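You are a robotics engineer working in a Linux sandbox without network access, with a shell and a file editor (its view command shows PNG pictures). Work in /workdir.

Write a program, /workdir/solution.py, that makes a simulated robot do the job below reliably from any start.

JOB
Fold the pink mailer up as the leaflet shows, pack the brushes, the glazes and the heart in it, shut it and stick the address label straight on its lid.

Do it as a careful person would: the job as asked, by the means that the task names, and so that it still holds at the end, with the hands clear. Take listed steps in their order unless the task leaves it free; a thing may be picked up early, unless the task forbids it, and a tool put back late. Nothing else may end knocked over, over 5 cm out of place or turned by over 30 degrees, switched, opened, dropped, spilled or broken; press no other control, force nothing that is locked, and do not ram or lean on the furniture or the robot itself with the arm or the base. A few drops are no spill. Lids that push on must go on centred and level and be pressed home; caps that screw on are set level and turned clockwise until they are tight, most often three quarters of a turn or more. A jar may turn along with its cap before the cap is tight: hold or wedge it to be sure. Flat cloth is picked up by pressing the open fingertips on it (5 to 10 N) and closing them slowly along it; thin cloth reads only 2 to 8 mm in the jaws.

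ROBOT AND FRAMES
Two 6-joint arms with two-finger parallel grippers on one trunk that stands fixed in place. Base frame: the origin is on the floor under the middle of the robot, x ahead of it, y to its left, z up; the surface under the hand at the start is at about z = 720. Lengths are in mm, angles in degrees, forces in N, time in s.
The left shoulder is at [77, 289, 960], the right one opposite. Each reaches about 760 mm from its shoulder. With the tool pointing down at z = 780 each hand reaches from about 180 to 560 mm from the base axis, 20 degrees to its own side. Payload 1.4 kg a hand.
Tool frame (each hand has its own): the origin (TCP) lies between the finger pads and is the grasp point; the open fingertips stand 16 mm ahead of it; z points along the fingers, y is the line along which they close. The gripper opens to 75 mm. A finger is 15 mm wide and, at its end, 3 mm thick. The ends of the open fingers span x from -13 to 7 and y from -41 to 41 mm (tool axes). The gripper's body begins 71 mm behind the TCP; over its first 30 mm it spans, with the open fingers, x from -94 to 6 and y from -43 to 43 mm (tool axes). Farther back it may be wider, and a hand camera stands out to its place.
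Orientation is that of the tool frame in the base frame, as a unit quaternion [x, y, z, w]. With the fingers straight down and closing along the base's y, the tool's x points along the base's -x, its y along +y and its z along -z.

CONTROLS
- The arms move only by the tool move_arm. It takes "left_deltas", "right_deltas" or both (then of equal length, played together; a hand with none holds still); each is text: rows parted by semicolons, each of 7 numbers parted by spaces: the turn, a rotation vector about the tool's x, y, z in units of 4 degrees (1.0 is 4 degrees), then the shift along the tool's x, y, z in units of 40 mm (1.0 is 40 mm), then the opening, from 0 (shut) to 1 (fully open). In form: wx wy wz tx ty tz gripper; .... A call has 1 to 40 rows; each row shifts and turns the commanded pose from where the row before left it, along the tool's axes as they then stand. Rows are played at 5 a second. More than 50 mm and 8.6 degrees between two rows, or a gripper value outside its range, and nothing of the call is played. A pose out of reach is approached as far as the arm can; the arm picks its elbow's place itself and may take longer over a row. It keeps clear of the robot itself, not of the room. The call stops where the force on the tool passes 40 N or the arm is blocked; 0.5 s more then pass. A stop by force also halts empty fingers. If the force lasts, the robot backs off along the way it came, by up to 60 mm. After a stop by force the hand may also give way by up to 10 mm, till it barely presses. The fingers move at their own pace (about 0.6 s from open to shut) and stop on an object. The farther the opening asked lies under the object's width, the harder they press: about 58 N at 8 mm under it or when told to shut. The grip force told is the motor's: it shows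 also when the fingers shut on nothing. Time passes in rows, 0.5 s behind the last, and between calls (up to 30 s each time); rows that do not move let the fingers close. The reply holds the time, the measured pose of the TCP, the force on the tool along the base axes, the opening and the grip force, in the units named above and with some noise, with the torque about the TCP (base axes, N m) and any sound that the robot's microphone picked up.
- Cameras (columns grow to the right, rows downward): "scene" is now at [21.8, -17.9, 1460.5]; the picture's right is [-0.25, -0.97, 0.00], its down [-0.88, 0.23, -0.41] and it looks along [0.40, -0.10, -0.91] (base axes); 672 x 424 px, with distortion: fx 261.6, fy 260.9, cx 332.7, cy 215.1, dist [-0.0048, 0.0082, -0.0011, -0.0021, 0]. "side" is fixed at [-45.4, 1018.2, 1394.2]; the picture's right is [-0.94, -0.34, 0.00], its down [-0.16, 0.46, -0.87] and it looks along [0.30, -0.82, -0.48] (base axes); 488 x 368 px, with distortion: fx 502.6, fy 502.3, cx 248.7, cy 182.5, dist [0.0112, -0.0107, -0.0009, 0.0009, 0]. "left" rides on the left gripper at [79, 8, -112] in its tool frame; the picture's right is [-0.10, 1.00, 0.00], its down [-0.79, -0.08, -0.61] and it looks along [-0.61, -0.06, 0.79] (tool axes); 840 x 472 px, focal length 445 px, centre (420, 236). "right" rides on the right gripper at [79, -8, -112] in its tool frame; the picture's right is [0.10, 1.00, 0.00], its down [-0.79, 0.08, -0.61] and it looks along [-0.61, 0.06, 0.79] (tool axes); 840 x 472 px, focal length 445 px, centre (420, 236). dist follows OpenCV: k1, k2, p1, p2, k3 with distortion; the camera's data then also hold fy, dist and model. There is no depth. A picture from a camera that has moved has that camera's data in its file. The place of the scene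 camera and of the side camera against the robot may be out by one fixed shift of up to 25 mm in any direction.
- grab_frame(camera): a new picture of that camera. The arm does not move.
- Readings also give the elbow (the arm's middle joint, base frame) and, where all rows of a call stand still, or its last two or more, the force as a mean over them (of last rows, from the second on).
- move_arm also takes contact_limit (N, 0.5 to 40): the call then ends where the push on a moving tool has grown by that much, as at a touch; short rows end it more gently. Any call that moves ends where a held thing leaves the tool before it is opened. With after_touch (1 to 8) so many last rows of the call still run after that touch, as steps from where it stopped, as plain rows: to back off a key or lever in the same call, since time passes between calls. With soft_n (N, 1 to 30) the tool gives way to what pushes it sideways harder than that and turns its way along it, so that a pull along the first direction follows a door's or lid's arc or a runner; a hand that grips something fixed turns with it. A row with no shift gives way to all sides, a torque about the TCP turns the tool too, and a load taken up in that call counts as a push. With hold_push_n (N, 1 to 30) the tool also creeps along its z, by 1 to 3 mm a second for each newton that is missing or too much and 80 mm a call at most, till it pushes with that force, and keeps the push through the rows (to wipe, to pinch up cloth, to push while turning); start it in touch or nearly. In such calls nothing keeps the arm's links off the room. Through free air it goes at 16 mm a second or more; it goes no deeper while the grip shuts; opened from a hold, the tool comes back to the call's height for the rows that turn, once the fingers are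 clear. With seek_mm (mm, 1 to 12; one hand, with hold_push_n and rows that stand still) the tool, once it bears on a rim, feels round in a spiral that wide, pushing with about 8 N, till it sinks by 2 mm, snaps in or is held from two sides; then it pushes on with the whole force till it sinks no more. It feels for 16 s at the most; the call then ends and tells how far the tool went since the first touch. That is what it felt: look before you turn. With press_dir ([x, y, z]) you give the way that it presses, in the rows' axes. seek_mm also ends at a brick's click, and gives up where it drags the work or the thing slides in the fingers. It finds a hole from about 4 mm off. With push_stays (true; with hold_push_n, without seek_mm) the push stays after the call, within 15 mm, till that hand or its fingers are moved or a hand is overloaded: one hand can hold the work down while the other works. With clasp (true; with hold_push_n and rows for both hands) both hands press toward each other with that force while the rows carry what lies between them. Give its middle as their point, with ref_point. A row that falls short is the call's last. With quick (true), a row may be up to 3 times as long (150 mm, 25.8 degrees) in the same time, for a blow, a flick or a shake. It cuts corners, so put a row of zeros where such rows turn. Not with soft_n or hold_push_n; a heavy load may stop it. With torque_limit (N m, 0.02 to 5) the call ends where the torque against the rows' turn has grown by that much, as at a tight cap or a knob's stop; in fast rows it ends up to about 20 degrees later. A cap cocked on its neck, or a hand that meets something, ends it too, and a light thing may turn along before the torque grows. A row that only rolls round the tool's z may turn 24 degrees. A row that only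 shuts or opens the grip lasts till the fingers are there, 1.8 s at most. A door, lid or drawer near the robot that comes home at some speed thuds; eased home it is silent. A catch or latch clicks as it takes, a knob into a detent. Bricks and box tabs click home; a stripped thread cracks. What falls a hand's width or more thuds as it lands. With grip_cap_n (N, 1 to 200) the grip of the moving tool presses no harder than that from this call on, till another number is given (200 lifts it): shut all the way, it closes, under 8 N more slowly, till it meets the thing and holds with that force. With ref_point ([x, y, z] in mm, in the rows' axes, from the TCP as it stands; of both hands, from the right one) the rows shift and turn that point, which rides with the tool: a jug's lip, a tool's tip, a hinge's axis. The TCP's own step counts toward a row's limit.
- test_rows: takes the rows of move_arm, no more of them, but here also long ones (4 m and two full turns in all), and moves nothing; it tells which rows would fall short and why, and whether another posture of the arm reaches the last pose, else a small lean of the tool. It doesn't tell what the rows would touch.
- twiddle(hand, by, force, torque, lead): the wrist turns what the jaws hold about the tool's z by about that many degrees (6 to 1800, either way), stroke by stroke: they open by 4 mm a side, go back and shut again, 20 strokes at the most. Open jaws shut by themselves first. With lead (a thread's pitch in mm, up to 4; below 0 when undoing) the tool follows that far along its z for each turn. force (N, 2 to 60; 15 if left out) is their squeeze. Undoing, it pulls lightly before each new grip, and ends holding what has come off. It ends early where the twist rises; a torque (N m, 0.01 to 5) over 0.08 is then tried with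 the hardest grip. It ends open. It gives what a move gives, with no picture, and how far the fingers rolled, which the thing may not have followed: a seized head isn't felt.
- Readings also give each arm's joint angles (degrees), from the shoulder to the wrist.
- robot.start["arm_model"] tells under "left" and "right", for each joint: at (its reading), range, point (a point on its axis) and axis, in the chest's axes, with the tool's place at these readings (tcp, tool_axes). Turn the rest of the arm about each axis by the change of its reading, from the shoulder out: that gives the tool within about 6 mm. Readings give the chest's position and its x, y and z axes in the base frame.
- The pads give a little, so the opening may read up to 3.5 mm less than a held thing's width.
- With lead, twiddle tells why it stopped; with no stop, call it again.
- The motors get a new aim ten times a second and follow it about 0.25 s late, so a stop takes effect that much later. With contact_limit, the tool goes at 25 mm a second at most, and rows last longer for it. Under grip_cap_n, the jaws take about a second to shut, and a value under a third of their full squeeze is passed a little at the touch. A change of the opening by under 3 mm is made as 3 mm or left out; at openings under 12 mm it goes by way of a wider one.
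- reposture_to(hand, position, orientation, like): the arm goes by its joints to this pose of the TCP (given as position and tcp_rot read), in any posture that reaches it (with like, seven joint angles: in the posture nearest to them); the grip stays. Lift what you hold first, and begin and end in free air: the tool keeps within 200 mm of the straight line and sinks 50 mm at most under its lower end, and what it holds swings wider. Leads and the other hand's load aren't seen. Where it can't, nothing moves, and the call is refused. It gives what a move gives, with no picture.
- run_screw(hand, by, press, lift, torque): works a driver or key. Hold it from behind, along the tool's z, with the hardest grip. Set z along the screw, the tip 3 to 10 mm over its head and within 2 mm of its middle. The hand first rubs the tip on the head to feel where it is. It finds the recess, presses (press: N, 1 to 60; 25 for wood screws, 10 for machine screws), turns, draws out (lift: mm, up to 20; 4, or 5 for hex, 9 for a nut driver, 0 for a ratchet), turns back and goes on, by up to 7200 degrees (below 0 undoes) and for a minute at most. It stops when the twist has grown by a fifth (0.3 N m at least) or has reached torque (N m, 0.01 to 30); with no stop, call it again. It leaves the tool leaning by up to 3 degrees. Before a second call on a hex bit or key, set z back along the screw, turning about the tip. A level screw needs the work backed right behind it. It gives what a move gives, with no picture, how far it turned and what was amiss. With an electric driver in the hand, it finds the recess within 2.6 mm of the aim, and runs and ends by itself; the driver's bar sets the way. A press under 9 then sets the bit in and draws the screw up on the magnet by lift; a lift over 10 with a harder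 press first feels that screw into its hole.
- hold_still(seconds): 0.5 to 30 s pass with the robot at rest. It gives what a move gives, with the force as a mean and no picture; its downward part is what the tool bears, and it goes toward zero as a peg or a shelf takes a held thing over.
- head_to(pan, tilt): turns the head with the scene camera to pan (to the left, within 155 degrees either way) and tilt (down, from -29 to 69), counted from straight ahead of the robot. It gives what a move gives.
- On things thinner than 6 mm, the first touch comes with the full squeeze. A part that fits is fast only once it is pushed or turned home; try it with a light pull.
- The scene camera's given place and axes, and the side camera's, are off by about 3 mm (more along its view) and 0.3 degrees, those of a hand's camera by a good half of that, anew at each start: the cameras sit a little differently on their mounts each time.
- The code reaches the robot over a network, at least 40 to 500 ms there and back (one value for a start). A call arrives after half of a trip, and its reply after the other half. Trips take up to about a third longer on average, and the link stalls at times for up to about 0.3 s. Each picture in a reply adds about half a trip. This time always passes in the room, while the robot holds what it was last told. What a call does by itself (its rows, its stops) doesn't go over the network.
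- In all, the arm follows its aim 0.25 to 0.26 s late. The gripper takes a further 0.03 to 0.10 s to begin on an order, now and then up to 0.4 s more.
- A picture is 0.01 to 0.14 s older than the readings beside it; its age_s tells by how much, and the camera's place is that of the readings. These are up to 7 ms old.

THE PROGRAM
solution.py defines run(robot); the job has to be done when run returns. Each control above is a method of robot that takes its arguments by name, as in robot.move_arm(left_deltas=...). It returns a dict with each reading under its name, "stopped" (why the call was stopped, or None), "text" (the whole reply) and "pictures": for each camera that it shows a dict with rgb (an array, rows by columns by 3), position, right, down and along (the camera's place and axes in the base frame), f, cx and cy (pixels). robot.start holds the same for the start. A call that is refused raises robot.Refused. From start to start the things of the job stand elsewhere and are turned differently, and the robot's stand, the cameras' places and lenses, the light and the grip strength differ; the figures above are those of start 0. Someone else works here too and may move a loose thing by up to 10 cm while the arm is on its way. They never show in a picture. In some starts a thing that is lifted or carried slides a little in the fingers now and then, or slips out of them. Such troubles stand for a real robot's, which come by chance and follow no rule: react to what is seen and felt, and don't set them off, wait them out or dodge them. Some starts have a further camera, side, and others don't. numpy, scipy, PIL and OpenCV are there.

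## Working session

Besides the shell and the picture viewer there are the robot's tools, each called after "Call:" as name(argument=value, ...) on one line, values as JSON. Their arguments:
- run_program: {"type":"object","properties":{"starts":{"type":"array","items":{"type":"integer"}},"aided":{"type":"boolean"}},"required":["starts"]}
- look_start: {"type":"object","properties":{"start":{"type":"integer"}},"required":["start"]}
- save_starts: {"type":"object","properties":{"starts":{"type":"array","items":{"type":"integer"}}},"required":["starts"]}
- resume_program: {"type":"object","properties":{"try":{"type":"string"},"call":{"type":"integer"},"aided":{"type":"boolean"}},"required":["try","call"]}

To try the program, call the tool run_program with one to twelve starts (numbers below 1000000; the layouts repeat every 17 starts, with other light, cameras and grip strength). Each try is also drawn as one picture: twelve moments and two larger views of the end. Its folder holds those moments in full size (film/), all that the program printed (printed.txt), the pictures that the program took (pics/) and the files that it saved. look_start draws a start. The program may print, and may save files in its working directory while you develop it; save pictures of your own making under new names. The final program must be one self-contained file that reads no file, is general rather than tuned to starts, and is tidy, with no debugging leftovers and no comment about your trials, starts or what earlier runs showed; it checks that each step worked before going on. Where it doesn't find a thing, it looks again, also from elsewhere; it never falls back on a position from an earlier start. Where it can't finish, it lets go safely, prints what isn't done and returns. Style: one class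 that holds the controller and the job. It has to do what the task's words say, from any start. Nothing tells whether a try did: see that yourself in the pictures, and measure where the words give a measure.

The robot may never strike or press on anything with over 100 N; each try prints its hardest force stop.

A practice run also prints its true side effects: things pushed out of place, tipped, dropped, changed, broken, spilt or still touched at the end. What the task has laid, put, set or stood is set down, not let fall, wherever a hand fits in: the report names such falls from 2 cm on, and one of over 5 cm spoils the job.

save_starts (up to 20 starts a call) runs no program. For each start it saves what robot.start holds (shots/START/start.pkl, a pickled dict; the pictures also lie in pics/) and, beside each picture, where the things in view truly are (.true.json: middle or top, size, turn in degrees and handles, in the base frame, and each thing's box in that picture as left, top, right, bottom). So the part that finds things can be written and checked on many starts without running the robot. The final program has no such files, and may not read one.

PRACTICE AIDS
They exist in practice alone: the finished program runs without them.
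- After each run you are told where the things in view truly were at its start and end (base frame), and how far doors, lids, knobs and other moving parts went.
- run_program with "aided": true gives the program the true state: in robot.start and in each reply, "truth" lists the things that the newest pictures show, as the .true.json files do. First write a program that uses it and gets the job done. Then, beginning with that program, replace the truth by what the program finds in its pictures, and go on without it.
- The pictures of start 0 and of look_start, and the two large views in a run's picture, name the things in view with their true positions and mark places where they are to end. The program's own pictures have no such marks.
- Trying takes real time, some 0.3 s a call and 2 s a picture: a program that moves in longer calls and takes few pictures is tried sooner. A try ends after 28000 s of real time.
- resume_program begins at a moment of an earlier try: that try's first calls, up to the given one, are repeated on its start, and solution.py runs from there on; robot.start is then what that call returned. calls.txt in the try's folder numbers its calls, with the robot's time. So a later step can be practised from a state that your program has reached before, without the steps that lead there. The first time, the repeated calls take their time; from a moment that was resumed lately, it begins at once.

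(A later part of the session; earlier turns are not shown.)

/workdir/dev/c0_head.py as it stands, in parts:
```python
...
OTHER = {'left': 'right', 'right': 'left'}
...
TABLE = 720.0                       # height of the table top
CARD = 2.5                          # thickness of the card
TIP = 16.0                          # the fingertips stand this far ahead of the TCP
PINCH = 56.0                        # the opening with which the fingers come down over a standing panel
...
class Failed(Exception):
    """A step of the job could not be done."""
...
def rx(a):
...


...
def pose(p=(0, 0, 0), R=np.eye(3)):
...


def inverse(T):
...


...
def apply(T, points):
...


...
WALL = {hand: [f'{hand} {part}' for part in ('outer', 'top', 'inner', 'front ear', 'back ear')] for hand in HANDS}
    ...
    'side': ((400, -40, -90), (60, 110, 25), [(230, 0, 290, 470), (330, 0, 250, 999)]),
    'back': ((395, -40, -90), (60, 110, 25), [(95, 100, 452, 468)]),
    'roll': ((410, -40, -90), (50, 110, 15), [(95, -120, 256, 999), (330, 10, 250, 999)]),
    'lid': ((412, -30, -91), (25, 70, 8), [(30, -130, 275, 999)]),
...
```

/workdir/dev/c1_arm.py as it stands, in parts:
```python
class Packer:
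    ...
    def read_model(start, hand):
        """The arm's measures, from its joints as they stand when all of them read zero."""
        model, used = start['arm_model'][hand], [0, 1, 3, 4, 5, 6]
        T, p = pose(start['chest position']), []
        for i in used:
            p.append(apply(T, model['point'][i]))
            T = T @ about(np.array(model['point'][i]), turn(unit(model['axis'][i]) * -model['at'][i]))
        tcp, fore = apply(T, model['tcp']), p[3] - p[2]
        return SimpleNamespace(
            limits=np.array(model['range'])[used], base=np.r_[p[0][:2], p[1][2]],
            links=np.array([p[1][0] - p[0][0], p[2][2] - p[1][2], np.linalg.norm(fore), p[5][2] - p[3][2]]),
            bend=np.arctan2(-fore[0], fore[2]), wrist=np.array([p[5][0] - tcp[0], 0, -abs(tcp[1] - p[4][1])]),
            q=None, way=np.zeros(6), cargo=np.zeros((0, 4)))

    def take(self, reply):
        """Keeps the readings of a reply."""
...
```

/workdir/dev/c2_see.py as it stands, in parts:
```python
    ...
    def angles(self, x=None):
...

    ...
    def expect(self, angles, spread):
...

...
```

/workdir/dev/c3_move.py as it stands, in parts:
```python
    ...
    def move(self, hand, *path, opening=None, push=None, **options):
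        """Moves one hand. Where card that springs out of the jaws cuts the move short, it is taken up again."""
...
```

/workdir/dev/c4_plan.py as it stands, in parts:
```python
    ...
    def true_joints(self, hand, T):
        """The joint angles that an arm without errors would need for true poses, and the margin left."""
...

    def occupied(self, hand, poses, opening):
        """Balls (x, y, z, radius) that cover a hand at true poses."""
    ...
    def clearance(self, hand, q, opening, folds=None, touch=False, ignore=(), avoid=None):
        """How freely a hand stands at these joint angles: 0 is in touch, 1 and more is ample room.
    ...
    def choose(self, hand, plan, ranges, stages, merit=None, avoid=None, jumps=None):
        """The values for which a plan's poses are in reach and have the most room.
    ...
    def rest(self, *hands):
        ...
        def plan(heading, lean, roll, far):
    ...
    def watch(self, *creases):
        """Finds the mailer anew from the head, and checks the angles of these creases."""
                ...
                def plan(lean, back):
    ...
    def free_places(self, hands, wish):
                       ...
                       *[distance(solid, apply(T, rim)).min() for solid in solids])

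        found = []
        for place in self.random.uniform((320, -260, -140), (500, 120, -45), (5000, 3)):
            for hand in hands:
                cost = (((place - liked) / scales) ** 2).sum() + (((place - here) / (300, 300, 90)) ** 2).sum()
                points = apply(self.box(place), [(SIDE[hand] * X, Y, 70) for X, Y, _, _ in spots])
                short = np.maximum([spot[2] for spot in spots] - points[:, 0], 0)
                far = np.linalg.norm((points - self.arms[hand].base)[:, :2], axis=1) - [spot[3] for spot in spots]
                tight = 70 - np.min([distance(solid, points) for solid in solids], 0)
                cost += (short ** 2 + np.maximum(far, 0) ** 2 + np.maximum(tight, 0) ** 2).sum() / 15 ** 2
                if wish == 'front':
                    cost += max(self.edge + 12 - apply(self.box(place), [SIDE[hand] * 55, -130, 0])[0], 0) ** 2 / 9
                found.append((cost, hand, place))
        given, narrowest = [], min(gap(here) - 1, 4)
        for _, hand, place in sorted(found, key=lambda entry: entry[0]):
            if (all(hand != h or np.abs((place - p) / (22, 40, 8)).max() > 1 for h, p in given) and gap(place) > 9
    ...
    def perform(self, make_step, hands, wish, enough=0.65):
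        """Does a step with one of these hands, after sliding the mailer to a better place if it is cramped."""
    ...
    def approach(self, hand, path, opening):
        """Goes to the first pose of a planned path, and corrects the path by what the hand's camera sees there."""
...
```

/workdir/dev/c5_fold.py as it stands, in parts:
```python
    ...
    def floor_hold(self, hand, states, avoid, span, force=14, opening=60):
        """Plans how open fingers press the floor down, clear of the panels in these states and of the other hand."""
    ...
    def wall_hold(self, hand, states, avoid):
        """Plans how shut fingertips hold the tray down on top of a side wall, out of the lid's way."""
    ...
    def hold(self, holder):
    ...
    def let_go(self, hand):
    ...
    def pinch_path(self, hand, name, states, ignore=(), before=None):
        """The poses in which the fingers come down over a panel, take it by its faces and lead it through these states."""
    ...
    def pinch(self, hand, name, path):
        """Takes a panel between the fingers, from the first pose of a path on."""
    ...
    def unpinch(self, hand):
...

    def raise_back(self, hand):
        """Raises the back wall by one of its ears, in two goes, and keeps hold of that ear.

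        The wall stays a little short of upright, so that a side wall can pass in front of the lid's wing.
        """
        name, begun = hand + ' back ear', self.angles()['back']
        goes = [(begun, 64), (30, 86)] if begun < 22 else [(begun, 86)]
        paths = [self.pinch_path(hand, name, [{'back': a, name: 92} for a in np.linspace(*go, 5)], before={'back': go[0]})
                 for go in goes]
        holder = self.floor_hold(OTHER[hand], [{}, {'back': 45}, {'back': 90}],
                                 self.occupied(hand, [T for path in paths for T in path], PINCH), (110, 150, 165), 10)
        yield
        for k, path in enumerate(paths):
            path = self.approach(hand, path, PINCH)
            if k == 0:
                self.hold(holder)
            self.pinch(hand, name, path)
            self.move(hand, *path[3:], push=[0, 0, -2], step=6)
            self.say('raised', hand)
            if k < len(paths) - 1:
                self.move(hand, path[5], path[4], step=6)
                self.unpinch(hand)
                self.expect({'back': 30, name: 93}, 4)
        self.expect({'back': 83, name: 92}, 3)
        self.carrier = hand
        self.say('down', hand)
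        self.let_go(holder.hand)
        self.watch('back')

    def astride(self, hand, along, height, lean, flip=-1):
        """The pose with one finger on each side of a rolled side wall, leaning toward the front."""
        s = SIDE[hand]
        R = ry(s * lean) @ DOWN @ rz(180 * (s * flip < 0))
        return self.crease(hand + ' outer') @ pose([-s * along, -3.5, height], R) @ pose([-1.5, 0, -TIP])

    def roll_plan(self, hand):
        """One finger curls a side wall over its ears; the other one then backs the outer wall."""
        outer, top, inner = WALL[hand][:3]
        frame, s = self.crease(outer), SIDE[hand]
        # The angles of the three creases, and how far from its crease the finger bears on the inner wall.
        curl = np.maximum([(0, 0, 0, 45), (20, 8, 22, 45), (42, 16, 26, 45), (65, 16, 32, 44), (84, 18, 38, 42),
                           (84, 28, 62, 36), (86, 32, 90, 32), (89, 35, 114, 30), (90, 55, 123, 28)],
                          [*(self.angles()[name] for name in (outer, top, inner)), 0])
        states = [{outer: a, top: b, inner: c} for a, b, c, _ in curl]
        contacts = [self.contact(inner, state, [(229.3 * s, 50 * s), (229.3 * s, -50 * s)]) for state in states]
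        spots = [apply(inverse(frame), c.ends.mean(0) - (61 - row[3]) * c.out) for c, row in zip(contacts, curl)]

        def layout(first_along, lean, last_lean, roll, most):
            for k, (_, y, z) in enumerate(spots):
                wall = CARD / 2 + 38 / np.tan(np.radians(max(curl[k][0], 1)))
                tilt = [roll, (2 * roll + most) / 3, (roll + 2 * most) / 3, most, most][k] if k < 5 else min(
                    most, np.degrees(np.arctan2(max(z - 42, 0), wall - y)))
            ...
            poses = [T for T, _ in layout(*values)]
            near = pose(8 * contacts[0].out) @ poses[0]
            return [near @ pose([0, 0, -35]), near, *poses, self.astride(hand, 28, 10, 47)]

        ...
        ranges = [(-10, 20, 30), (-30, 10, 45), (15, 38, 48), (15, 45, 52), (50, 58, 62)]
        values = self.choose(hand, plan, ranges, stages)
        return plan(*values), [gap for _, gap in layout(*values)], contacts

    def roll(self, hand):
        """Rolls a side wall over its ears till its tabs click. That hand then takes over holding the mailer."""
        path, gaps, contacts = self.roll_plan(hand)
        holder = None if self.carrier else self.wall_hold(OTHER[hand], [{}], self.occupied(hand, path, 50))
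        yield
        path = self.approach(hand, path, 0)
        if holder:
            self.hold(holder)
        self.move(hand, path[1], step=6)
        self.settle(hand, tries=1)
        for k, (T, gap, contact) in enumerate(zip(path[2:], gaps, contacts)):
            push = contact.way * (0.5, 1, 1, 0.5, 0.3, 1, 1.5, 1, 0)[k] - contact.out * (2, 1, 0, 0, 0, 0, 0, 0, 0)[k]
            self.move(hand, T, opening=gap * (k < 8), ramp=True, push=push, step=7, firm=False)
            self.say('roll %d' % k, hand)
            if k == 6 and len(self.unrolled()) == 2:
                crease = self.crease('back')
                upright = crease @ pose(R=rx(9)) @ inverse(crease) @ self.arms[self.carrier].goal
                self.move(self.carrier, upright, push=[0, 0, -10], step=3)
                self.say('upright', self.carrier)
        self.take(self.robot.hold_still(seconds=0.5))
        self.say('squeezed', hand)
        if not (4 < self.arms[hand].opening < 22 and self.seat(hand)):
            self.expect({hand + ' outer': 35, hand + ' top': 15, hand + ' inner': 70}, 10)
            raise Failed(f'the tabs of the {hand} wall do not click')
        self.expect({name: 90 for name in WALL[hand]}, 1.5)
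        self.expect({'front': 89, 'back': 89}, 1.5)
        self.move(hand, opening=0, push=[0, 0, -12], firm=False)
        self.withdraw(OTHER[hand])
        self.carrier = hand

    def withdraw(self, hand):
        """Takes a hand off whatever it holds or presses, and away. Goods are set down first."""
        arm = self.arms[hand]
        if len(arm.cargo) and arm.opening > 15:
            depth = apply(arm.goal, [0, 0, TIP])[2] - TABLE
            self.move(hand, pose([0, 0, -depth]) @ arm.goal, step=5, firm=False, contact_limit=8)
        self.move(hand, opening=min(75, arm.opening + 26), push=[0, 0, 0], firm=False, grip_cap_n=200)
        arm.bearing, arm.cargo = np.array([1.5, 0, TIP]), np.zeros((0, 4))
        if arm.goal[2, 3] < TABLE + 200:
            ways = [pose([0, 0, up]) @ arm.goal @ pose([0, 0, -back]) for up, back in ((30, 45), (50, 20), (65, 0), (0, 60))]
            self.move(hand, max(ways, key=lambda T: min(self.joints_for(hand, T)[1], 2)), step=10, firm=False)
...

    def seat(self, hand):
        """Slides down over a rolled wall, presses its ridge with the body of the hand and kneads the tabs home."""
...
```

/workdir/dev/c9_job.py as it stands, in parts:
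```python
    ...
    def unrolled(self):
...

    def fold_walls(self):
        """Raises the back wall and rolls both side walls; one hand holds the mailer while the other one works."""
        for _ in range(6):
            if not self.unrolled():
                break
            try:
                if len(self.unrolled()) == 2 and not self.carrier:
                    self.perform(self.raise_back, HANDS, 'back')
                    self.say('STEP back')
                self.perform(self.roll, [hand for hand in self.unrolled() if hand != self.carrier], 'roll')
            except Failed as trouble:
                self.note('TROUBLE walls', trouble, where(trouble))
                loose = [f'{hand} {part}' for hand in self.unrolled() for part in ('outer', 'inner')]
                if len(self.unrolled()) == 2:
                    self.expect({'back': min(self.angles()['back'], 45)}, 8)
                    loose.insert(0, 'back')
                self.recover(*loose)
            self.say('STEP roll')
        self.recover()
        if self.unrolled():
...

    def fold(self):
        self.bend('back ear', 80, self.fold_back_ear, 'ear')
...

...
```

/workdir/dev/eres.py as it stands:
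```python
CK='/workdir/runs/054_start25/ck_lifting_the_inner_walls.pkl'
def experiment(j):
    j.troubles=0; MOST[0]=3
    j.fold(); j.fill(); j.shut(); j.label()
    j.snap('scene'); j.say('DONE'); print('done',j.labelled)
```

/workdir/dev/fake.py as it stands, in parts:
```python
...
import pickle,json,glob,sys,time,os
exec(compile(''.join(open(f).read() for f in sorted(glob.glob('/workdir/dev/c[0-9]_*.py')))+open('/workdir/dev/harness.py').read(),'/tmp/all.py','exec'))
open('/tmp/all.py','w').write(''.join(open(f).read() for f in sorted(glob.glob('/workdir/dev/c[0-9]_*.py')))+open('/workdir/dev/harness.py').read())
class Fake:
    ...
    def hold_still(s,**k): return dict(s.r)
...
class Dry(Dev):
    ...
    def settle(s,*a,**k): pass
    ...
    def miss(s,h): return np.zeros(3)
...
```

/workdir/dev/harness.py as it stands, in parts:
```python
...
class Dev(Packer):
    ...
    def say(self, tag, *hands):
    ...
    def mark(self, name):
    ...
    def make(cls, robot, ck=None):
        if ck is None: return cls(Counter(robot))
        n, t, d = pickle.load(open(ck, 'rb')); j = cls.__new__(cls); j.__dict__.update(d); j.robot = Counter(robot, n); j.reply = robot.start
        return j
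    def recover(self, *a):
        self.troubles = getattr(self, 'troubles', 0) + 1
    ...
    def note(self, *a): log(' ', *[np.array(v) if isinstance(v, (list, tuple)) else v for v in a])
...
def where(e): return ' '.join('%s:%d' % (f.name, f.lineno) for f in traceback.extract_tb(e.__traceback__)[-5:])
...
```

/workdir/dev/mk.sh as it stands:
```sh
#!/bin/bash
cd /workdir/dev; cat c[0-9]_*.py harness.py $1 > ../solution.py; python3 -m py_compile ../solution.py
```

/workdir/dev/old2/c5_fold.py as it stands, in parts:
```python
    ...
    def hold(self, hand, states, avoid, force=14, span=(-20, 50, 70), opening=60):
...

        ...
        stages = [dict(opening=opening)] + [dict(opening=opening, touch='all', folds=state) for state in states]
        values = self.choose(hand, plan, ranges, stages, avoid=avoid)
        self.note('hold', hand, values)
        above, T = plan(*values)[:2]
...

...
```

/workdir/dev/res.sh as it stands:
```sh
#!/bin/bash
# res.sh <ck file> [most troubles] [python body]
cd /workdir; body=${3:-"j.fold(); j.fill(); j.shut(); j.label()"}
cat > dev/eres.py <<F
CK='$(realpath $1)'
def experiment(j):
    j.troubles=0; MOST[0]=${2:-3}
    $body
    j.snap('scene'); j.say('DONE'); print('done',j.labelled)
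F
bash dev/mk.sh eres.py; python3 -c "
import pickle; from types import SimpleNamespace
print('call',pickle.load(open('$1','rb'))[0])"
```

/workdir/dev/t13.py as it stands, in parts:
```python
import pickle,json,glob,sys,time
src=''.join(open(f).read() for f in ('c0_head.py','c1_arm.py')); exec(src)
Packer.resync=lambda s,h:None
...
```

View /workdir/runs/057_start25/film.png

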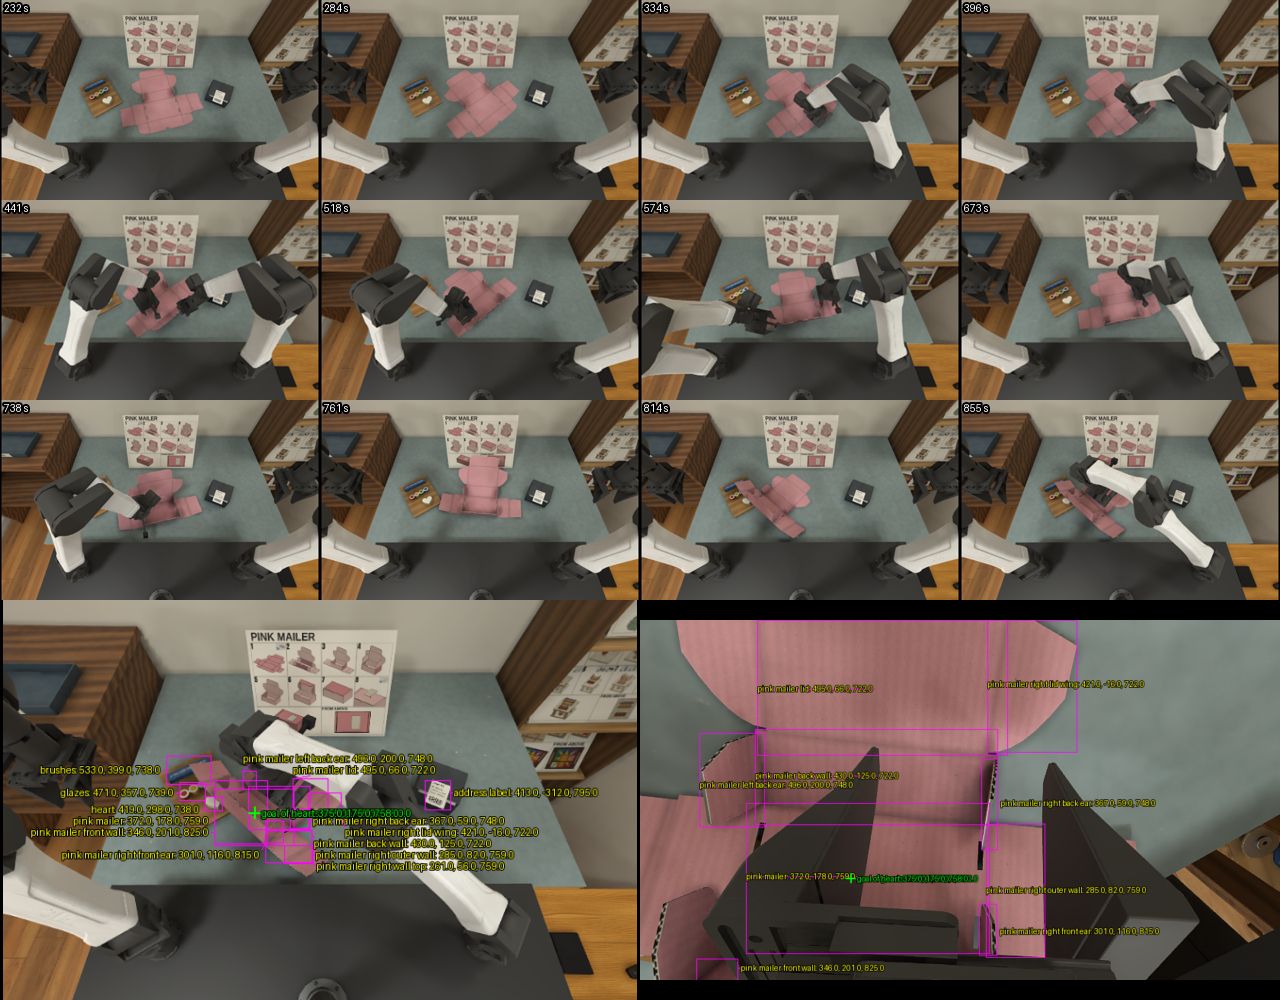

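```bash
cd /workdir && cat > dev/ed.py <<'E'
def sub(f,a,b,n=1):
    f='/workdir/dev/'+f; s=open(f).read(); assert a in s,(f,a); s=s.replace(a,b) if n==0 else s.replace(a,b,n); open(f,'w').write(s)
def rep(f,a,b,new):
    """replace from marker a up to (not including) marker b"""
    f='/workdir/dev/'+f; s=open(f).read(); i=s.index(a); k=s.index(b,i) if b else len(s); open(f,'w').write(s[:i]+new+s[k:])
E
cd dev && python3 - <<'E'
from ed import *
rep('c5_fold.py','    def raise_back','    def astride','''    def raise_back(self, hand):
        """Raises the back wall by one of its ears, in two goes, and keeps hold of that ear.

        The wall stays a little short of upright, so that a side wall can pass in front of the lid's wing.
        """
        name, begun = hand + ' back ear', self.angles()['back']
        goes = [(begun, 64), (28, 88)] if begun < 22 else [(begun, 88)]
        paths = [self.pinch_path(hand, name, [{'back': a, name: 92} for a in np.linspace(*go, 5)], before={'back': go[0]})
                 for go in goes]
        holder = self.floor_hold(OTHER[hand], [{}, {'back': 45}, {'back': 90}],
                                 self.occupied(hand, [T for path in paths for T in path], PINCH), (110, 150, 165), 10)
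        yield self.occupied(hand, paths[-1][-1:], CARD)
        for k, path in enumerate(paths):
            path = self.approach(hand, path, PINCH)
            if k == 0:
                self.hold(holder)
            self.pinch(hand, name, path)
            self.move(hand, *path[3:], push=[0, 0, -2], step=6)
            self.say('raised', hand)
            if k < len(paths) - 1:
                self.move(hand, path[5], path[4], step=6)
                self.unpinch(hand)
                self.expect({'back': 26, name: 93}, 4)
        self.expect({'back': 84, name: 92}, 3)
        self.carrier, self.arms[hand].retreat = hand, path[5:2:-1]
        self.let_go(holder.hand)
        self.watch('back')

''')
sub('c5_fold.py','def roll_plan(self, hand):','def roll_plan(self, hand, avoid):')
sub('c5_fold.py',"states = [{outer: a, top: b, inner: c} for a, b, c, _ in curl]","states = [{outer: a, top: b, inner: c, 'back': 86} for a, b, c, _ in curl]")
sub('c5_fold.py',"values = self.choose(hand, plan, ranges, stages)\n        return plan(*values), [gap","values = self.choose(hand, plan, ranges, stages, avoid=avoid)\n        return plan(*values), [gap")
rep('c5_fold.py','    def roll(self','    def seat(','''    def roll(self, hand):
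        """Rolls a side wall over its ears till its tabs click. That hand then takes over holding the mailer."""
        other, first = OTHER[hand], len(self.unrolled()) == 2
        raising = self.raise_back(other) if first else iter([None])
        path, gaps, contacts = self.roll_plan(hand, next(raising))
        holder = None if first or self.carrier else self.wall_hold(other, [{}], self.occupied(hand, path, 50))
        yield
        next(raising, None)
        path = self.approach(hand, path, 0)
        if holder:
            self.hold(holder)
        self.move(hand, path[1], step=6)
        self.settle(hand, tries=1)
        for k, (T, gap, contact) in enumerate(zip(path[2:], gaps, contacts)):
            push = contact.way * (0.5, 1, 1, 0.5, 0.3, 1, 1.5, 1, 0)[k] - contact.out * (2, 1, 0, 0, 0, 0, 0, 0, 0)[k]
            self.move(hand, T, opening=gap * (k < 8), ramp=True, push=push, step=7, firm=False)
            self.say('roll %d' % k, hand)
            if np.linalg.norm(self.miss(hand)) > 20:
                break
            if first and k == 6:
                crease = self.crease('back')
                upright = crease @ pose(R=rx(9)) @ inverse(crease) @ self.arms[other].goal
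                self.move(other, upright, push=[0, 0, -10], step=3)
                self.say('upright', other)
        self.take(self.robot.hold_still(seconds=0.5))
        self.say('squeezed', hand)
        if not (4 < self.arms[hand].opening < 22 and self.seat(hand)):
            self.expect({hand + ' outer': 35, hand + ' top': 15, hand + ' inner': 70}, 10)
            raise Failed(f'the tabs of the {hand} wall do not click')
        self.expect({name: 90 for name in WALL[hand]}, 1.5)
        self.expect({'front': 89, 'back': 89}, 1.5)
        self.move(hand, opening=0, push=[0, 0, -12], firm=False)
        self.arms[other].retreat = []
        self.withdraw(other)
        self.carrier = hand

    def withdraw(self, hand):
        """Takes a hand off whatever it holds or presses, and away. What it carries is set down first."""
        arm = self.arms[hand]
        if arm.retreat:
            self.move(hand, *arm.retreat, push=[0, 0, 0], step=6, firm=False)
            self.expect({'back': 40}, 5)
        if len(arm.cargo) and arm.opening > 15:
            depth = apply(arm.goal, [0, 0, TIP])[2] - TABLE
            self.move(hand, pose([0, 0, -depth]) @ arm.goal, step=5, firm=False, contact_limit=8)
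        self.move(hand, opening=min(75, arm.opening + 22), push=[0, 0, 0], firm=False, grip_cap_n=200)
        arm.bearing, arm.cargo, arm.retreat = np.array([1.5, 0, TIP]), np.zeros((0, 4)), []
        self.carrier = None if self.carrier == hand else self.carrier
        ways = [pose([0, 0, up]) @ arm.goal @ pose([0, 0, -back])
                for back, up in ((0, 0), (55, 0), (45, 30), (20, 55), (0, 70), (90, 0), (70, 50), (30, 90), (0, 120))]
        q, margin = self.true_joints(hand, np.array(ways))
        room = np.minimum(self.clearance(hand, q, arm.grip * 75), margin / 3)
        self.move(hand, ways[np.minimum(room, 1.5).argmax()], step=10, firm=False)
        self.rest(hand)

''')
sub('c1_arm.py',"cargo=np.zeros((0, 4)))","cargo=np.zeros((0, 4)), retreat=[])")
sub('harness.py',"j.reply = robot.start\n","j.reply = robot.start\n        for a in j.arms.values(): a.__dict__.setdefault('retreat', [])\n")
rep('c9_job.py','    def fold_walls','    def fold(self','''    def fold_walls(self):
        """Rolls both side walls; one hand holds the mailer while the other one works."""
        for _ in range(6):
            todo = self.unrolled()
            if not todo:
                break
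            try:
                self.perform(self.roll, todo, 'first wall' if len(todo) == 2 else 'second wall')
            except Failed as trouble:
                self.note('TROUBLE walls', trouble, where(trouble))
                self.recover(*['back'] * (len(todo) == 2), *[f'{hand} {part}' for hand in todo for part in ('outer', 'inner')])
            self.say('STEP roll')
            self.mark('wall%d' % len(self.unrolled()))
        self.recover()
        if self.unrolled():
            raise Failed('rolling the side walls did not work')
        self.mark('tray')

''')
sub('c0_head.py',"""    'back': ((395, -40, -90), (60, 110, 25), [(95, 100, 452, 468)]),
    'roll': (""","""    'first wall': ((400, -40, -90), (50, 110, 15), [(-95, 100, 452, 468), (95, -120, 256, 999), (330, 10, 250, 999)]),
    'second wall': (""")
sub('c4_plan.py',"far = np.linalg.norm((points - self.arms[hand].base)[:, :2], axis=1) - [spot[3] for spot in spots]","""shoulders = [self.arms[hand if spot[0] > 0 else OTHER[hand]].base for spot in spots]
                far = np.linalg.norm((points - shoulders)[:, :2], axis=1) - [spot[3] for spot in spots]""")
E
cat dry.py; (timeout 560 python3 dry.py 8 6 > /dev/null 2>&1; cat /tmp/dry8.txt /tmp/dry6.txt | grep -v "^MARK" | cut -c1-150)
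```

```text
exec(open('/workdir/dev/fake.py').read())
for n in sys.argv[1:]:
    LOGFILE[0]=open(f'/tmp/dry{n}.txt','w')
    j=offline(int(n)); j.WHY=int(os.environ.get('WHY',0))
    try: j.survey(); j.fold(); j.fill(); j.shut(); j.label(); log('DONE')
    except Failed as e: log('FAILED',e,where(e))
  rehearsed ear left [376.1  -0.6 -75.5] 1.07 False
STEP bending the back ear by 80 degrees t53 cpu 7 [376.1  -0.6 -75.5]
  rehearsed ear right [376.1  -0.6 -75.5] 1.05 False
STEP bending the back ear by 80 degrees t102 cpu 15 [376.1  -0.6 -75.5]
  rehearsed front left [376.1  -0.6 -75.5] 2.57 False
STEP bending the front by 38 degrees t117 cpu 16 [376.1  -0.6 -75.5]
  rehearsed front left [376.1  -0.6 -75.5] 1.46 False
STEP bending the front by 66 degrees t149 cpu 17 [376.1  -0.6 -75.5]
  rehearsed ear left [376.1  -0.6 -75.5] 1.02 False
STEP bending the front ear by 80 degrees t197 cpu 21 [376.1  -0.6 -75.5]
  rehearsed ear right [376.1  -0.6 -75.5] 2.80 False
STEP bending the front ear by 80 degrees t243 cpu 25 [376.1  -0.6 -75.5]
  rehearsed side left [376.1  -0.6 -75.5] 1.05 False
STEP bending the inner by 9 degrees t254 cpu 26 [376.1  -0.6 -75.5]
  rehearsed side right [376.1  -0.6 -75.5] 1.01 False
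STEP bending the inner by 9 degrees t264 cpu 26 [376.1  -0.6 -75.5]
  rehearsed first wall left [376.1  -0.6 -75.5] -9.00 False
  rehearsed first wall right [376.1  -0.6 -75.5] -9.00 False
  rehearsed first wall left [370.9   1.  -84.5] 0.27 True
  rehearsed first wall left [371.5   2.9 -92.5] 0.59 True
  rehearsed first wall right [366.6  12.7 -97.6] -9.00 False
  rehearsed first wall left [ 370.2  -40.2 -106.4] 0.91 True
STEP roll t371 cpu 70 [ 370.2  -40.2 -106.4]
  rehearsed second wall right [ 370.2  -40.2 -106.4] -9.00 False
  rehearsed second wall right [ 398.1    2.9 -105.2] -9.00 False
  rehearsed second wall right [ 400.    57.  -101.5] 0.76 True
STEP roll t412 cpu 78 [ 400.    57.  -101.5]
  rehearsed lid left [ 400.    57.  -101.5] 0.95 False
STEP bending the wing by 74 degrees t476 cpu 83 [ 400.    57.  -101.5]
  rehearsed lid right [ 400.    57.  -101.5] 1.03 False
STEP bending the wing by 74 degrees t527 cpu 87 [ 400.    57.  -101.5]
  rehearsed lid left [ 400.    57.  -101.5] 1.04 False
STEP bending the flap by 68 degrees t575 cpu 91 [ 400.    57.  -101.5]
  rehearsed lid left [ 400.    57.  -101.5] 1.47 False
STEP packing the brushes t611 cpu 92 [ 400.    57.  -101.5]
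  rehearsed lid left [ 400.    57.  -101.5] 1.41 False
STEP packing the glazes t649 cpu 94 [ 400.    57.  -101.5]
  rehearsed lid left [ 400.    57.  -101.5] 1.93 False
STEP packing the heart t678 cpu 95 [ 400.    57.  -101.5]
  rehearsed lid left [ 400.    57.  -101.5] 1.88 False
STEP bending the lid by 80 degrees t740 cpu 98 [ 400.    57.  -101.5]
  label plan [-6.3 -0.1 36.2 45.8] [172.3  29.3 -14.2]
  rehearsed lid right [ 400.    57.  -101.5] 0.44 False
  label plan [-6.5 -0.1 36.8 45.8] [133.5  31.1  -6.8]
  label on lid 1.00 [0. 0. 0.]
STEP sticking the label on t863 cpu 107 [ 400.    57.  -101.5]
DONE
  rehearsed ear left [ 389.7 -144.7 -160. ] -9.00 False
  rehearsed ear right [ 389.7 -144.7 -160. ] 0.44 False
STEP bending the back ear by 80 degrees t61 cpu 9 [ 389.7 -144.7 -160. ]
  rehearsed ear left [ 389.7 -144.7 -160. ] -9.00 False
  rehearsed ear left [377.8 -53.9 -96. ] 1.08 True
STEP bending the back ear by 80 degrees t131 cpu 18 [377.8 -53.9 -96. ]
  rehearsed front left [377.8 -53.9 -96. ] 1.08 False
STEP bending the front by 38 degrees t145 cpu 19 [377.8 -53.9 -96. ]
  rehearsed front left [377.8 -53.9 -96. ] 0.58 False
  rehearsed front right [377.8 -53.9 -96. ] 1.06 False
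STEP bending the front by 66 degrees t176 cpu 21 [377.8 -53.9 -96. ]
  rehearsed ear left [377.8 -53.9 -96. ] 1.63 False
STEP bending the front ear by 80 degrees t223 cpu 25 [377.8 -53.9 -96. ]
  rehearsed ear right [377.8 -53.9 -96. ] 1.13 False
STEP bending the front ear by 80 degrees t271 cpu 30 [377.8 -53.9 -96. ]
  rehearsed side left [377.8 -53.9 -96. ] 1.02 False
STEP bending the inner by 9 degrees t282 cpu 31 [377.8 -53.9 -96. ]
  rehearsed side right [377.8 -53.9 -96. ] 1.04 False
STEP bending the inner by 9 degrees t291 cpu 31 [377.8 -53.9 -96. ]
  rehearsed first wall left [377.8 -53.9 -96. ] 0.91 False
STEP roll t377 cpu 39 [377.8 -53.9 -96. ]
  rehearsed second wall right [377.8 -53.9 -96. ] 1.03 False
STEP roll t411 cpu 42 [377.8 -53.9 -96. ]
  rehearsed lid left [377.8 -53.9 -96. ] 1.03 False
STEP bending the wing by 74 degrees t472 cpu 47 [377.8 -53.9 -96. ]
  rehearsed lid right [377.8 -53.9 -96. ] 0.96 False
STEP bending the wing by 74 degrees t523 cpu 52 [377.8 -53.9 -96. ]
  rehearsed lid left [377.8 -53.9 -96. ] 1.25 False
STEP bending the flap by 68 degrees t570 cpu 55 [377.8 -53.9 -96. ]
  rehearsed lid left [377.8 -53.9 -96. ] 1.63 False
STEP packing the brushes t611 cpu 56 [377.8 -53.9 -96. ]
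  rehearsed lid left [377.8 -53.9 -96. ] 1.41 False
STEP packing the glazes t655 cpu 58 [377.8 -53.9 -96. ]
  rehearsed lid left [377.8 -53.9 -96. ] -9.00 False
  rehearsed lid left [410.5 -44.2 -91.5] -9.00 False
  rehearsed lid left [414.7   3.3 -89.5] -9.00 False
  rehearsed lid left [405.7 -84.9 -88. ] 0.23 True
  rehearsed lid left [403.9   4.1 -98.5] -9.00 False
  rehearsed lid left [415.9 -28.7 -81.3] -9.00 False
  rehearsed lid left [441.8 -43.4 -89.3] -9.00 False
  rehearsed lid left [422.6  48.9 -92.4] -9.00 False
  rehearsed lid left [ 409.9  -38.1 -101.1] -9.00 False
  rehearsed lid left [433.9  -8.5 -99.3] -9.00 False
  rehearsed lid left [389.5  -3.7 -90.1] -9.00 False
  rehearsed lid left [ 404.9 -126.1  -88.4] -9.00 False
  rehearsed lid left [440.4 -84.6 -87.2] -9.00 False
STEP packing the heart t703 cpu 69 [405.7 -84.9 -88. ]
  rehearsed lid left [405.7 -84.9 -88. ] 1.37 False
STEP bending the lid by 80 degrees t767 cpu 71 [405.7 -84.9 -88. ]
  label plan [-5.8 -0.  45.3 48.4] [129.4  26.8 -11.1]
  rehearsed lid right [405.7 -84.9 -88. ] 0.69 False
  label plan [-8.1 -0.1 45.5 47.5] [129.7  31.  -14.4]
  label on lid 1.00 [0. 0. 0.]
STEP sticking the label on t884 cpu 79 [405.7 -84.9 -88. ]
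DONE
```

```bash
cd /workdir && bash dev/res.sh runs/054_start25/ck_lifting_the_inner_walls.pkl 3
```

```text
call 276
```

Call:
resume_program(try="054_start25", call=276, aided=true)

```text
start 25: the program ran to its end; ended at 969 s after 104 calls; force stops 0; side effects: none; picture: runs/058_start25/film.png
truly, at the start (base frame, mm): pink mailer middle [375.0, -1.0, 721.0], turned -76.0 degrees; brushes middle [533.0, 399.0, 738.0], turned -58.0 degrees; pink mailer inside top [379.0, 0.0, 723.0], turned -76.0 degrees; glazes middle [471.0, 357.0, 739.0], turned -53.0 degrees; heart middle [419.0, 298.0, 738.0], turned -62.0 degrees; address label middle [413.0, -312.0, 795.0], turned -116.0 degrees; label feeder middle [453.0, -332.0, 757.0], turned -116.0 degrees; pink mailer left inner wall middle [326.0, 192.0, 721.0], turned to 0.0 degrees (shut 90.0, open 0.0); pink mailer left wall top middle [334.0, 159.0, 721.0], turned to -0.0 degrees (shut 90.0, open 0.0); pink mailer left outer wall middle [343.0, 125.0, 721.0], turned to -0.0 degrees (shut 90.0, open 0.0); pink mailer left back ear middle [432.0, 139.0, 721.0], turned to 0.0 degrees (shut 90.0, open 0.0); pink mailer left front ear middle [259.0, 94.0, 721.0], turned to -0.0 degrees (shut 90.0, open 0.0); goods board middle [471.0, 357.0, 725.0], turned -56.0 degrees; pink mailer left lid wing middle [523.0, 151.0, 721.0], turned to 0.0 degrees (shut 90.0, open 0.0); pink mailer right inner wall middle [425.0, -194.0, 721.0], turned to 0.0 degrees (shut 90.0, open 0.0); pink mailer back wall middle [463.0, 22.0, 721.0], turned to -0.0 degrees (shut 90.0, open 0.0)
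truly, at the end (base frame, mm): pink mailer middle [374.0, -25.0, 761.0], turned -94.0 degrees; brushes middle [533.0, 399.0, 738.0], turned -58.0 degrees; pink mailer inside top [378.0, -25.0, 759.0], turned -94.0 degrees; glazes middle [471.0, 357.0, 739.0], turned -53.0 degrees; heart middle [419.0, 298.0, 738.0], turned -62.0 degrees; address label middle [413.0, -312.0, 795.0], turned -116.0 degrees; pink mailer right lid wing middle [532.0, -146.0, 722.0], turned to 0.4 degrees (shut 90.0, open 0.0); pink mailer right back ear middle [442.0, -124.0, 748.0], turned to 91.6 degrees (shut 90.0, open 0.0); pink mailer right outer wall middle [366.0, -155.0, 761.0], turned to 0.2 degrees (shut 90.0, open 0.0); pink mailer right front ear middle [362.0, -118.0, 814.0], turned to 92.7 degrees (shut 90.0, open 0.0); pink mailer right wall top middle [364.0, -190.0, 762.0], turned to 0.4 degrees (shut 90.0, open 0.0); pink mailer lid middle [538.0, -36.0, 722.0], turned to 0.1 degrees (shut 90.0, open 0.0); pink mailer right inner wall middle [366.0, -223.0, 767.0], turned to 12.2 degrees (shut 90.0, open 0.0); pink mailer back wall middle [449.0, -30.0, 722.0], turned to 41.7 degrees (shut 90.0, open 0.0); pink mailer tuck flap middle [623.0, -41.0, 722.0], turned to 0.0 degrees (shut 90.0, open 0.0); label feeder middle [453.0, -332.0, 757.0], turned -116.0 degrees
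truly, parts that move: pink mailer left inner wall turns from 90 (shut) to 0 (open) degrees: 0 at the start, 0 to 117.8 on the way, 65.8 at the end; pink mailer left wall top turns from 90 (shut) to 0 (open) degrees: -0 at the start, -4 to 71.4 on the way, 40 at the end; pink mailer left outer wall turns from 90 (shut) to 0 (open) degrees: -0 at the start, -0 to 91 on the way, 50.6 at the end; pink mailer left back ear turns from 90 (shut) to 0 (open) degrees: 0 at the start, 0 to 101.2 on the way, 89.4 at the end; pink mailer left front ear turns from 90 (shut) to 0 (open) degrees: -0 at the start, -0 to 95.7 on the way, 87.9 at the end; pink mailer left lid wing turns from 90 (shut) to 0 (open) degrees: 0 at the start, 0 to 0.4 on the way, 0.4 at the end; pink mailer right inner wall turns from 90 (shut) to 0 (open) degrees: 0 at the start, 0 to 12.2 on the way, 12.2 at the end; pink mailer back wall turns from 90 (shut) to 0 (open) degrees: -0 at the start, -0.1 to 86.1 on the way, 41.7 at the end
too many troubles
```

```bash
cd /workdir; cat runs/$(ls -t runs | head -1)/log.txt | grep -v "^MARK\|rehearsed.*-9.00\|  track" | cut -c1-170 | head -120
```

```text
  rehearsed first wall left [369.2  -9.1 -82.7] 0.45 True
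  rehearsed first wall left [370.1 -30.2 -93.1] 0.99 True
#282 t723 pinched r miss[ 0.2 -1.2 -0.7] F[ 0 -1  0] o2 | box[357, 1, 722] y-77 t0 rbe99
#287 t729 dragged r miss[-1.1  0.4  0.5] F[-1  2 -1] o2 | box[368, -26, 722] y-93 t0 F77 rbe98
#291 t736 watched | box[368, -27, 722] y-93 t0 F77 lbe99 rfe92 rbe98 li16 ri12 | off [ 0.5  0.8 -0.2]  
#296 t749 holds l miss[-4.8 -3.2 -1.2] F[ 0  0 11] o60 | box[368, -26, 722] y-93 t0 lfe92 lt-4 li4
#300 t755 pinched r miss[ 0.4  1.2 -0.3] F[-1  3  1] o2 | box[368, -26, 721] y-93 t0 rbe91 lt-3 li3
#301 t759 raised r miss[1.7 3.5 0.8] F[1 1 4] o2 | box[367, -27, 721] y-93 t0 rbe92
#310 t776 pinched r miss[1.6 0.6 0.9] F[ 1 -2  0] o2 | box[367, -27, 722] y-93 t0 B24
#311 t780 raised r miss[1.  1.  0.5] F[ 1 -1  6] o2 | box[367, -27, 721] y-93 t0
  gauge back expected 85 likely [84. 88.] range 1982
#315 t788 watched | box[367, -27, 721] y-93 t0 F77 B84 lfe92 lbe99 rfe92 rbe93 li10 ri12 | off [ 0.8  0.6 -0.4] li+4 
#320 t796 roll 0 l miss[-3.9 -0.9 -1. ] F[-4  0  1] o0 | box[369, -31, 721] y-93 t0 B85 rbe94 lt-2 li8
#321 t798 roll 1 l miss[-2.3 -3.  -1.7] F[-2  0 -1] o0 | box[369, -32, 721] y-93 t0 lo7 lt9 li33
#322 t800 roll 2 l miss[-0.5 -3.6 -1.1] F[-2  1 -1] o40 | lo35 lt11 li36
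#323 t802 roll 3 l miss[-1.4 -1.3 -0.2] F[-2  0  1] o70 | lo66 lt8 li29
#324 t804 roll 4 l miss[-1.3 -3.7 -0.3] F[-1  0  2] o60 | lfe93 lo90 li28
#325 t806 roll 5 l miss[2.4 0.6 7. ] F[-2  0  2] o49 | lbe101 lo91 lt27 li41
#326 t808 roll 6 l miss[ 6.5 11.5 13.8] F[-1  0  1] o35 | lfe95 lt49 li42
#327 t809 upright r miss[5.3 9.  5.2] F[ 2  4 14] o2 | lfe94 lbe99 rbe95 lo90 lt51
#328 t811 roll 7 l miss[ 7.1 11.6 14.9] F[-3 -4  7] o21 | lfe95 lt66 li61
#329 t812 squeezed l miss[ 6.6 12.  15. ] F[-2 -3  8] o21 | 
#331 t816 mid l miss[ 9.4 14.3 19.6] F[-2 -1 13] o15 | lfe90 lbe91 lo89 lt57 li107
#332 t818 deep l miss[ 9.6 14.  17. ] F[ 0  1 10] o14 | lfe89 lbe89 lt58 li112
#333 t819 pressed l miss[5.4 7.3 4.6] F[ 0  3 13] o14 | lt59 li113
#334 t820 knead l miss[3.6 7.  4.2] F[ 4  4 15] o9 | lo90 lt61 li117
#335 t821 knead l miss[5.2 6.6 3.9] F[ 2  4 13] o13 | rfe93 lo89 lt64 li110
#336 t822 knead l miss[3.3 6.6 3.5] F[ 4  4 14] o9 | lo90 lt66 li113
#337 t824 knead l miss[5.2 6.1 3.1] F[ 0  2 17] o13 | lo89 lt69 li106
#338 t825 knead l miss[4.2 5.7 3.3] F[ 3  5 14] o9 | lt70 li110
#339 t826 knead l miss[5.7 5.1 2.9] F[ 1  3 16] o14 | lfe90 li103
#340 t827 knead l miss[4.5 4.6 2.9] F[ 2  3 14] o9 | box[368, -32, 721] y-93 t0 lfe89 li109
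#341 t828 knead l miss[5.5 4.8 2.9] F[ 1  2 17] o14 | lfe90 lo90 li102
#342 t829 knead l miss[3. 5. 3.] F[ 3  2 16] o9 | lfe89 lo89 li110
#343 t831 knead l miss[5.9 4.2 2.4] F[ 0  1 17] o14 | lfe90 lo90 lt71 li102
#344 t832 knead l miss[3.6 4.2 2.6] F[ 3  4 15] o9 | lfe89 lo89 lt69 li110
#345 t833 knead l miss[5.7 3.5 2.2] F[ 0  1 18] o14 | lfe90 lo90 lt70 li103
#346 t834 knead l miss[3.9 3.5 2.3] F[ 4  3 15] o9 | box[368, -33, 721] y-93 t0 lfe89 lo89 lt69 li110
#347 t835 knead l miss[5.4 3.8 2.1] F[ 1  2 18] o14 | lfe90 lt71 li102
#348 t836 knead l miss[4.5 3.3 2.5] F[ 3  3 16] o9 | lfe89 lt70 li109
#349 t837 knead l miss[4.5 3.2 2.5] F[ 1 -1 18] o13 | lt69 li108
#350 t838 knead l miss[4.4 3.3 2.8] F[ 2  3 16] o9 | lo90 lt68 li111
#351 t840 knead l miss[6.  3.2 2.2] F[ 0  1 18] o14 | lfe90 lt71 li101
#352 t841 knead l miss[3.9 3.  2.4] F[ 3  2 18] o9 | lfe89 lt68 li111
#353 t842 knead l miss[5.3 3.1 2.4] F[ 0  2 17] o14 | lo89 lt70 li103
  TROUBLE walls the tabs of the left wall do not click fold_walls:2099 perform:1151 roll:1665
  searched 0.3453085720539093 [425.  -40.  -96.1]
  gauge back expected 23 likely [ 0. 92.] range 1578
  gauge left outer expected 16 likely [28. 60.] range 583
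  gauge left inner expected 69 likely [ 28. 124.] range 327
  gauge right outer expected 0 likely [ 0. 88.] range 713
  gauge right inner expected 15 likely [100. 124.] range 97
  gauge back expected -1 likely [ 0. 92.] range 1617
  gauge left outer expected 39 likely [28. 64.] range 531
  gauge left inner expected 67 likely [ 44. 124.] range 721
  gauge right outer expected 2 likely [ 0. 88.] range 246
  gauge right inner expected 108 likely [ 96. 124.] range 115
#361 t863 watched | box[374, -25, 761] y-94 t42 F78 B41 lfe87 lbe89 rfe92 rbe91 lo50 lt40 li65 ri12 | off [ 49.4 -23.1   0.7] B-42 lbe+10 rbe-4 lo-11 lt-34 ri+95 
#361 t863 STEP roll | box[374, -25, 761] y-94 t42 F78 B41 lfe87 lbe89 rfe92 rbe91 lo50 lt40 li65 ri12 | off [ 49.4 -23.1   0.7] B-42 lbe+10 rbe-4 lo-11 lt-34 ri+95 
  rehearsed first wall left [367.4  24.5 -88.5] 0.33 True
  rehearsed first wall left [374.3 -59.5 -90.1] 0.70 True
  TROUBLE walls the mailer is not where it was fold_walls:2099 perform:1147 drag:1551 approach:1165
  gauge back expected -1 likely [ 0. 92.] range 1642
  gauge left outer expected 39 likely [32. 64.] range 522
  gauge left inner expected 68 likely [ 44. 124.] range 721
  gauge right outer expected 3 likely [ 0. 88.] range 248
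  gauge right inner expected 108 likely [ 96. 124.] range 111
#369 t906 watched | box[374, -25, 761] y-94 t42 F78 B41 lfe87 lbe89 rfe92 rbe91 lo50 lt40 li65 ri12 | off [ 49.5 -22.4   0.6] B-42 lbe+10 rbe-7 lo-11 lt-34 ri+95 
#369 t906 STEP roll | box[374, -25, 761] y-94 t42 F78 B41 lfe87 lbe89 rfe92 rbe91 lo50 lt40 li65 ri12 | off [ 49.5 -22.4   0.6] B-42 lbe+10 rbe-7 lo-11 lt-34 ri+95 
  rehearsed first wall left [371.2 -70.4 -87.2] 0.72 True
  TROUBLE walls the mailer is not where it was fold_walls:2099 perform:1147 drag:1551 approach:1165
  gauge back expected -1 likely [ 0. 92.] range 1641
  gauge left outer expected 39 likely [36. 64.] range 585
  gauge left inner expected 68 likely [ 48. 124.] range 764
  gauge right outer expected 3 likely [ 0. 88.] range 257
  gauge right inner expected 108 likely [ 12. 124.] range 116
#377 t936 watched | box[374, -25, 761] y-94 t42 F78 B41 lfe87 lbe89 rfe92 rbe91 lo50 lt40 li65 ri12 | off [ 49.6 -20.8   0.5] B-42 lbe+10 rbe-9 lo-11 lt-34 ri+95 
#377 t936 STEP roll | box[374, -25, 761] y-94 t42 F78 B41 lfe87 lbe89 rfe92 rbe91 lo50 lt40 li65 ri12 | off [ 49.6 -20.8   0.5] B-42 lbe+10 rbe-9 lo-11 lt-34 ri+95 
  rehearsed first wall left [365.8  24.6 -91. ] 0.56 True
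  rehearsed first wall left [365.4 -60.8 -85.4] 0.76 True
  TROUBLE walls the mailer is not where it was fold_walls:2099 perform:1147 drag:1551 approach:1165
```

```bash
cd /workdir; for r in 038 040; do f=$(ls runs/${r}_*/log.txt runs/${r}_*/printed.txt 2>/dev/null | head -1); echo $f; cut -c1-190 $f | grep -v "^ " | head -42; done
```

```text
runs/038_start8/printed.txt
#276 push l miss[1.9 6.7 1.4] F[-2 -3 30] o16 | 
#278 cap25 l miss[1.6 6.8 1.5] F[-3 -3 31] o15 | B88 lfe90 lt74 li97
#280 full l miss[1.1 6.6 1.6] F[-2 -3 32] o12 | lo90 lt70 li104
#281 open l miss[0.9 6.9 2.1] F[-2 -4 28] o13 | lt69 li105
#283 full l miss[-0.5  7.2  2. ] F[-3 -2 27] o9 | lfe89 lt71 li108
#284 open l miss[1.  7.3 1.6] F[-2 -1 25] o13 | lfe90 lt79 li99
#286 full l miss[0.1 7.  1.3] F[-2 -2 26] o9 | lfe89 lt82 li97
box[378, -16, 721] y-98 t0 B88 lfe89 rfe78 rbe91 lo90 lt82 li97
MARK end call 288
runs/040_start8/printed.txt
box[378, -16, 722] y-98 t0 F87 B88 lfe89 rfe67 rbe91 lo89 lt92
pinch right right front ear [ 135.4 -103.4   70.8    0.2   17.    -2.3] room 1.06
#304 pinched r miss[ 0.6  0.9 -0.4] F[0 1 0] o2 | box[379, -17, 722] y-98 t0 rfe80 ri15
#305 110 r miss[ 0.6  0.5 -0.8] F[ 0 -2  0] o2 | rfe109
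#306 140 r miss[ 0.  -0.  -1.4] F[ 0 -2  0] o2 | rfe140
#307 162 r miss[ 0.3  5.5 -0.8] F[-1  2  2] o2 | box[381, -16, 722] y-97 t0 F86 rfe154
#308 held r miss[ 0.2  5.9 -0.5] F[-2  1  0] o2 | box[381, -16, 722] y-97 t1
#309 125 r miss[-0.8  3.2 -0.6] F[-1  0  0] o2 | F87 rfe124
#310 92 r miss[-0.2  2.6 -1.1] F[ 0  0 -1] o2 | box[380, -16, 722] y-97 t0 rfe91
#312 off r miss[ 2.5 -1.  -2.9] F[ 1  0 -2] o24 | rfe89
box[380, -16, 722] y-97 t1 F87 B88 lfe89 rfe89 rbe91 lo89 lt92 li87 ri15
MARK ear call 314
roll right [21.9 30.  40.5 16.7 58.7] room 0.62
#318 roll 0 r miss[ 6.4 -2.2  1.7] F[  8 -11  16] o0 | box[380, -16, 723] y-97 t1 li87 ro-1 ri17
#319 roll 1 r miss[ 1.   0.  -4.8] F[1 1 0] o0 | box[381, -16, 723] y-97 t1 ro3 rt11 ri39
#320 roll 2 r miss[-0.1  0.3 -4.1] F[ 1 -1  3] o40 | ro32 rt13 ri46
#321 roll 3 r miss[ 1.7  2.8 -0.8] F[2 0 2] o70 | ro68 rt8 ri36
#322 roll 4 r miss[ 0.4  2.7 -1. ] F[ 2 -1  2] o61 | rfe90 ro90 rt10 ri39
#323 roll 5 r miss[-1.7 11.4  8.8] F[ 3 -1  2] o49 | rt16 ri58
#324 roll 6 r miss[ 0.1 12.4  3.9] F[ 0 -1  2] o35 | box[381, -15, 722] y-97 t1 rfe89 li88 ro89 rt13 ri108
#325 roll 7 r miss[-0.3 11.6  4. ] F[ 2 -1  2] o22 | box[381, -15, 722] y-97 t0 rbe89 rt11 ri135
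#326 roll 8 r miss[-2.9 11.5  5.9] F[ 2 -1  5] o13 | rfe90 rbe90 ro90 rt29 ri134
#327 squeezed r miss[-1.9 11.4  5.7] F[ 3 -2  3] o11 | rt39 ri130
MARK sq2 call 327
#329 mid r miss[-1.8 13.2 11.1] F[ 2 -2 12] o14 | box[381, -15, 721] y-97 t0 rt42 ri127
#330 deep r miss[-2.  12.3 10.4] F[ 2 -1 14] o13 | rt50 ri123
#331 pressed r miss[ 1.  12.   8.8] F[ 1 -3 24] o13 | rfe89 rbe89 ro89 rt69 ri106
#332 knead r miss[ 2.3 11.2  8.5] F[ 2 -1 24] o9 | ro90 rt72 ri107
#333 knead r miss[ 0.9 11.8  7.7] F[ 0 -1 21] o13 | ro89 rt80 ri98
#334 knead r miss[ 2.5 11.5  7.2] F[ 1 -1 22] o9 | rt82
#335 knead r miss[ 1.2 11.8  7. ] F[ 1 -1 21] o13 | rfe90 rbe90 ro90 rt85 ri94
#336 knead r miss[ 2.3 11.8  6.7] F[ 3 -2 22] o9 | rfe89 rbe89 rt90 ri90
#337 knead r miss[ 1.6 11.4  6.3] F[ 1  0 23] o13 | rt89 ri89
True
box[381, -15, 721] y-97 t0 F87 B88 lfe89 rfe89 rbe89 lo89 lt92 li88 ro90 rt89 ri89
box[383, -9, 721] y-104 t0 F89 B89 lfe89 rfe89 rbe89 lo89 lt91 li88 ro89 rt89 ri90
MARK tray call 346
```

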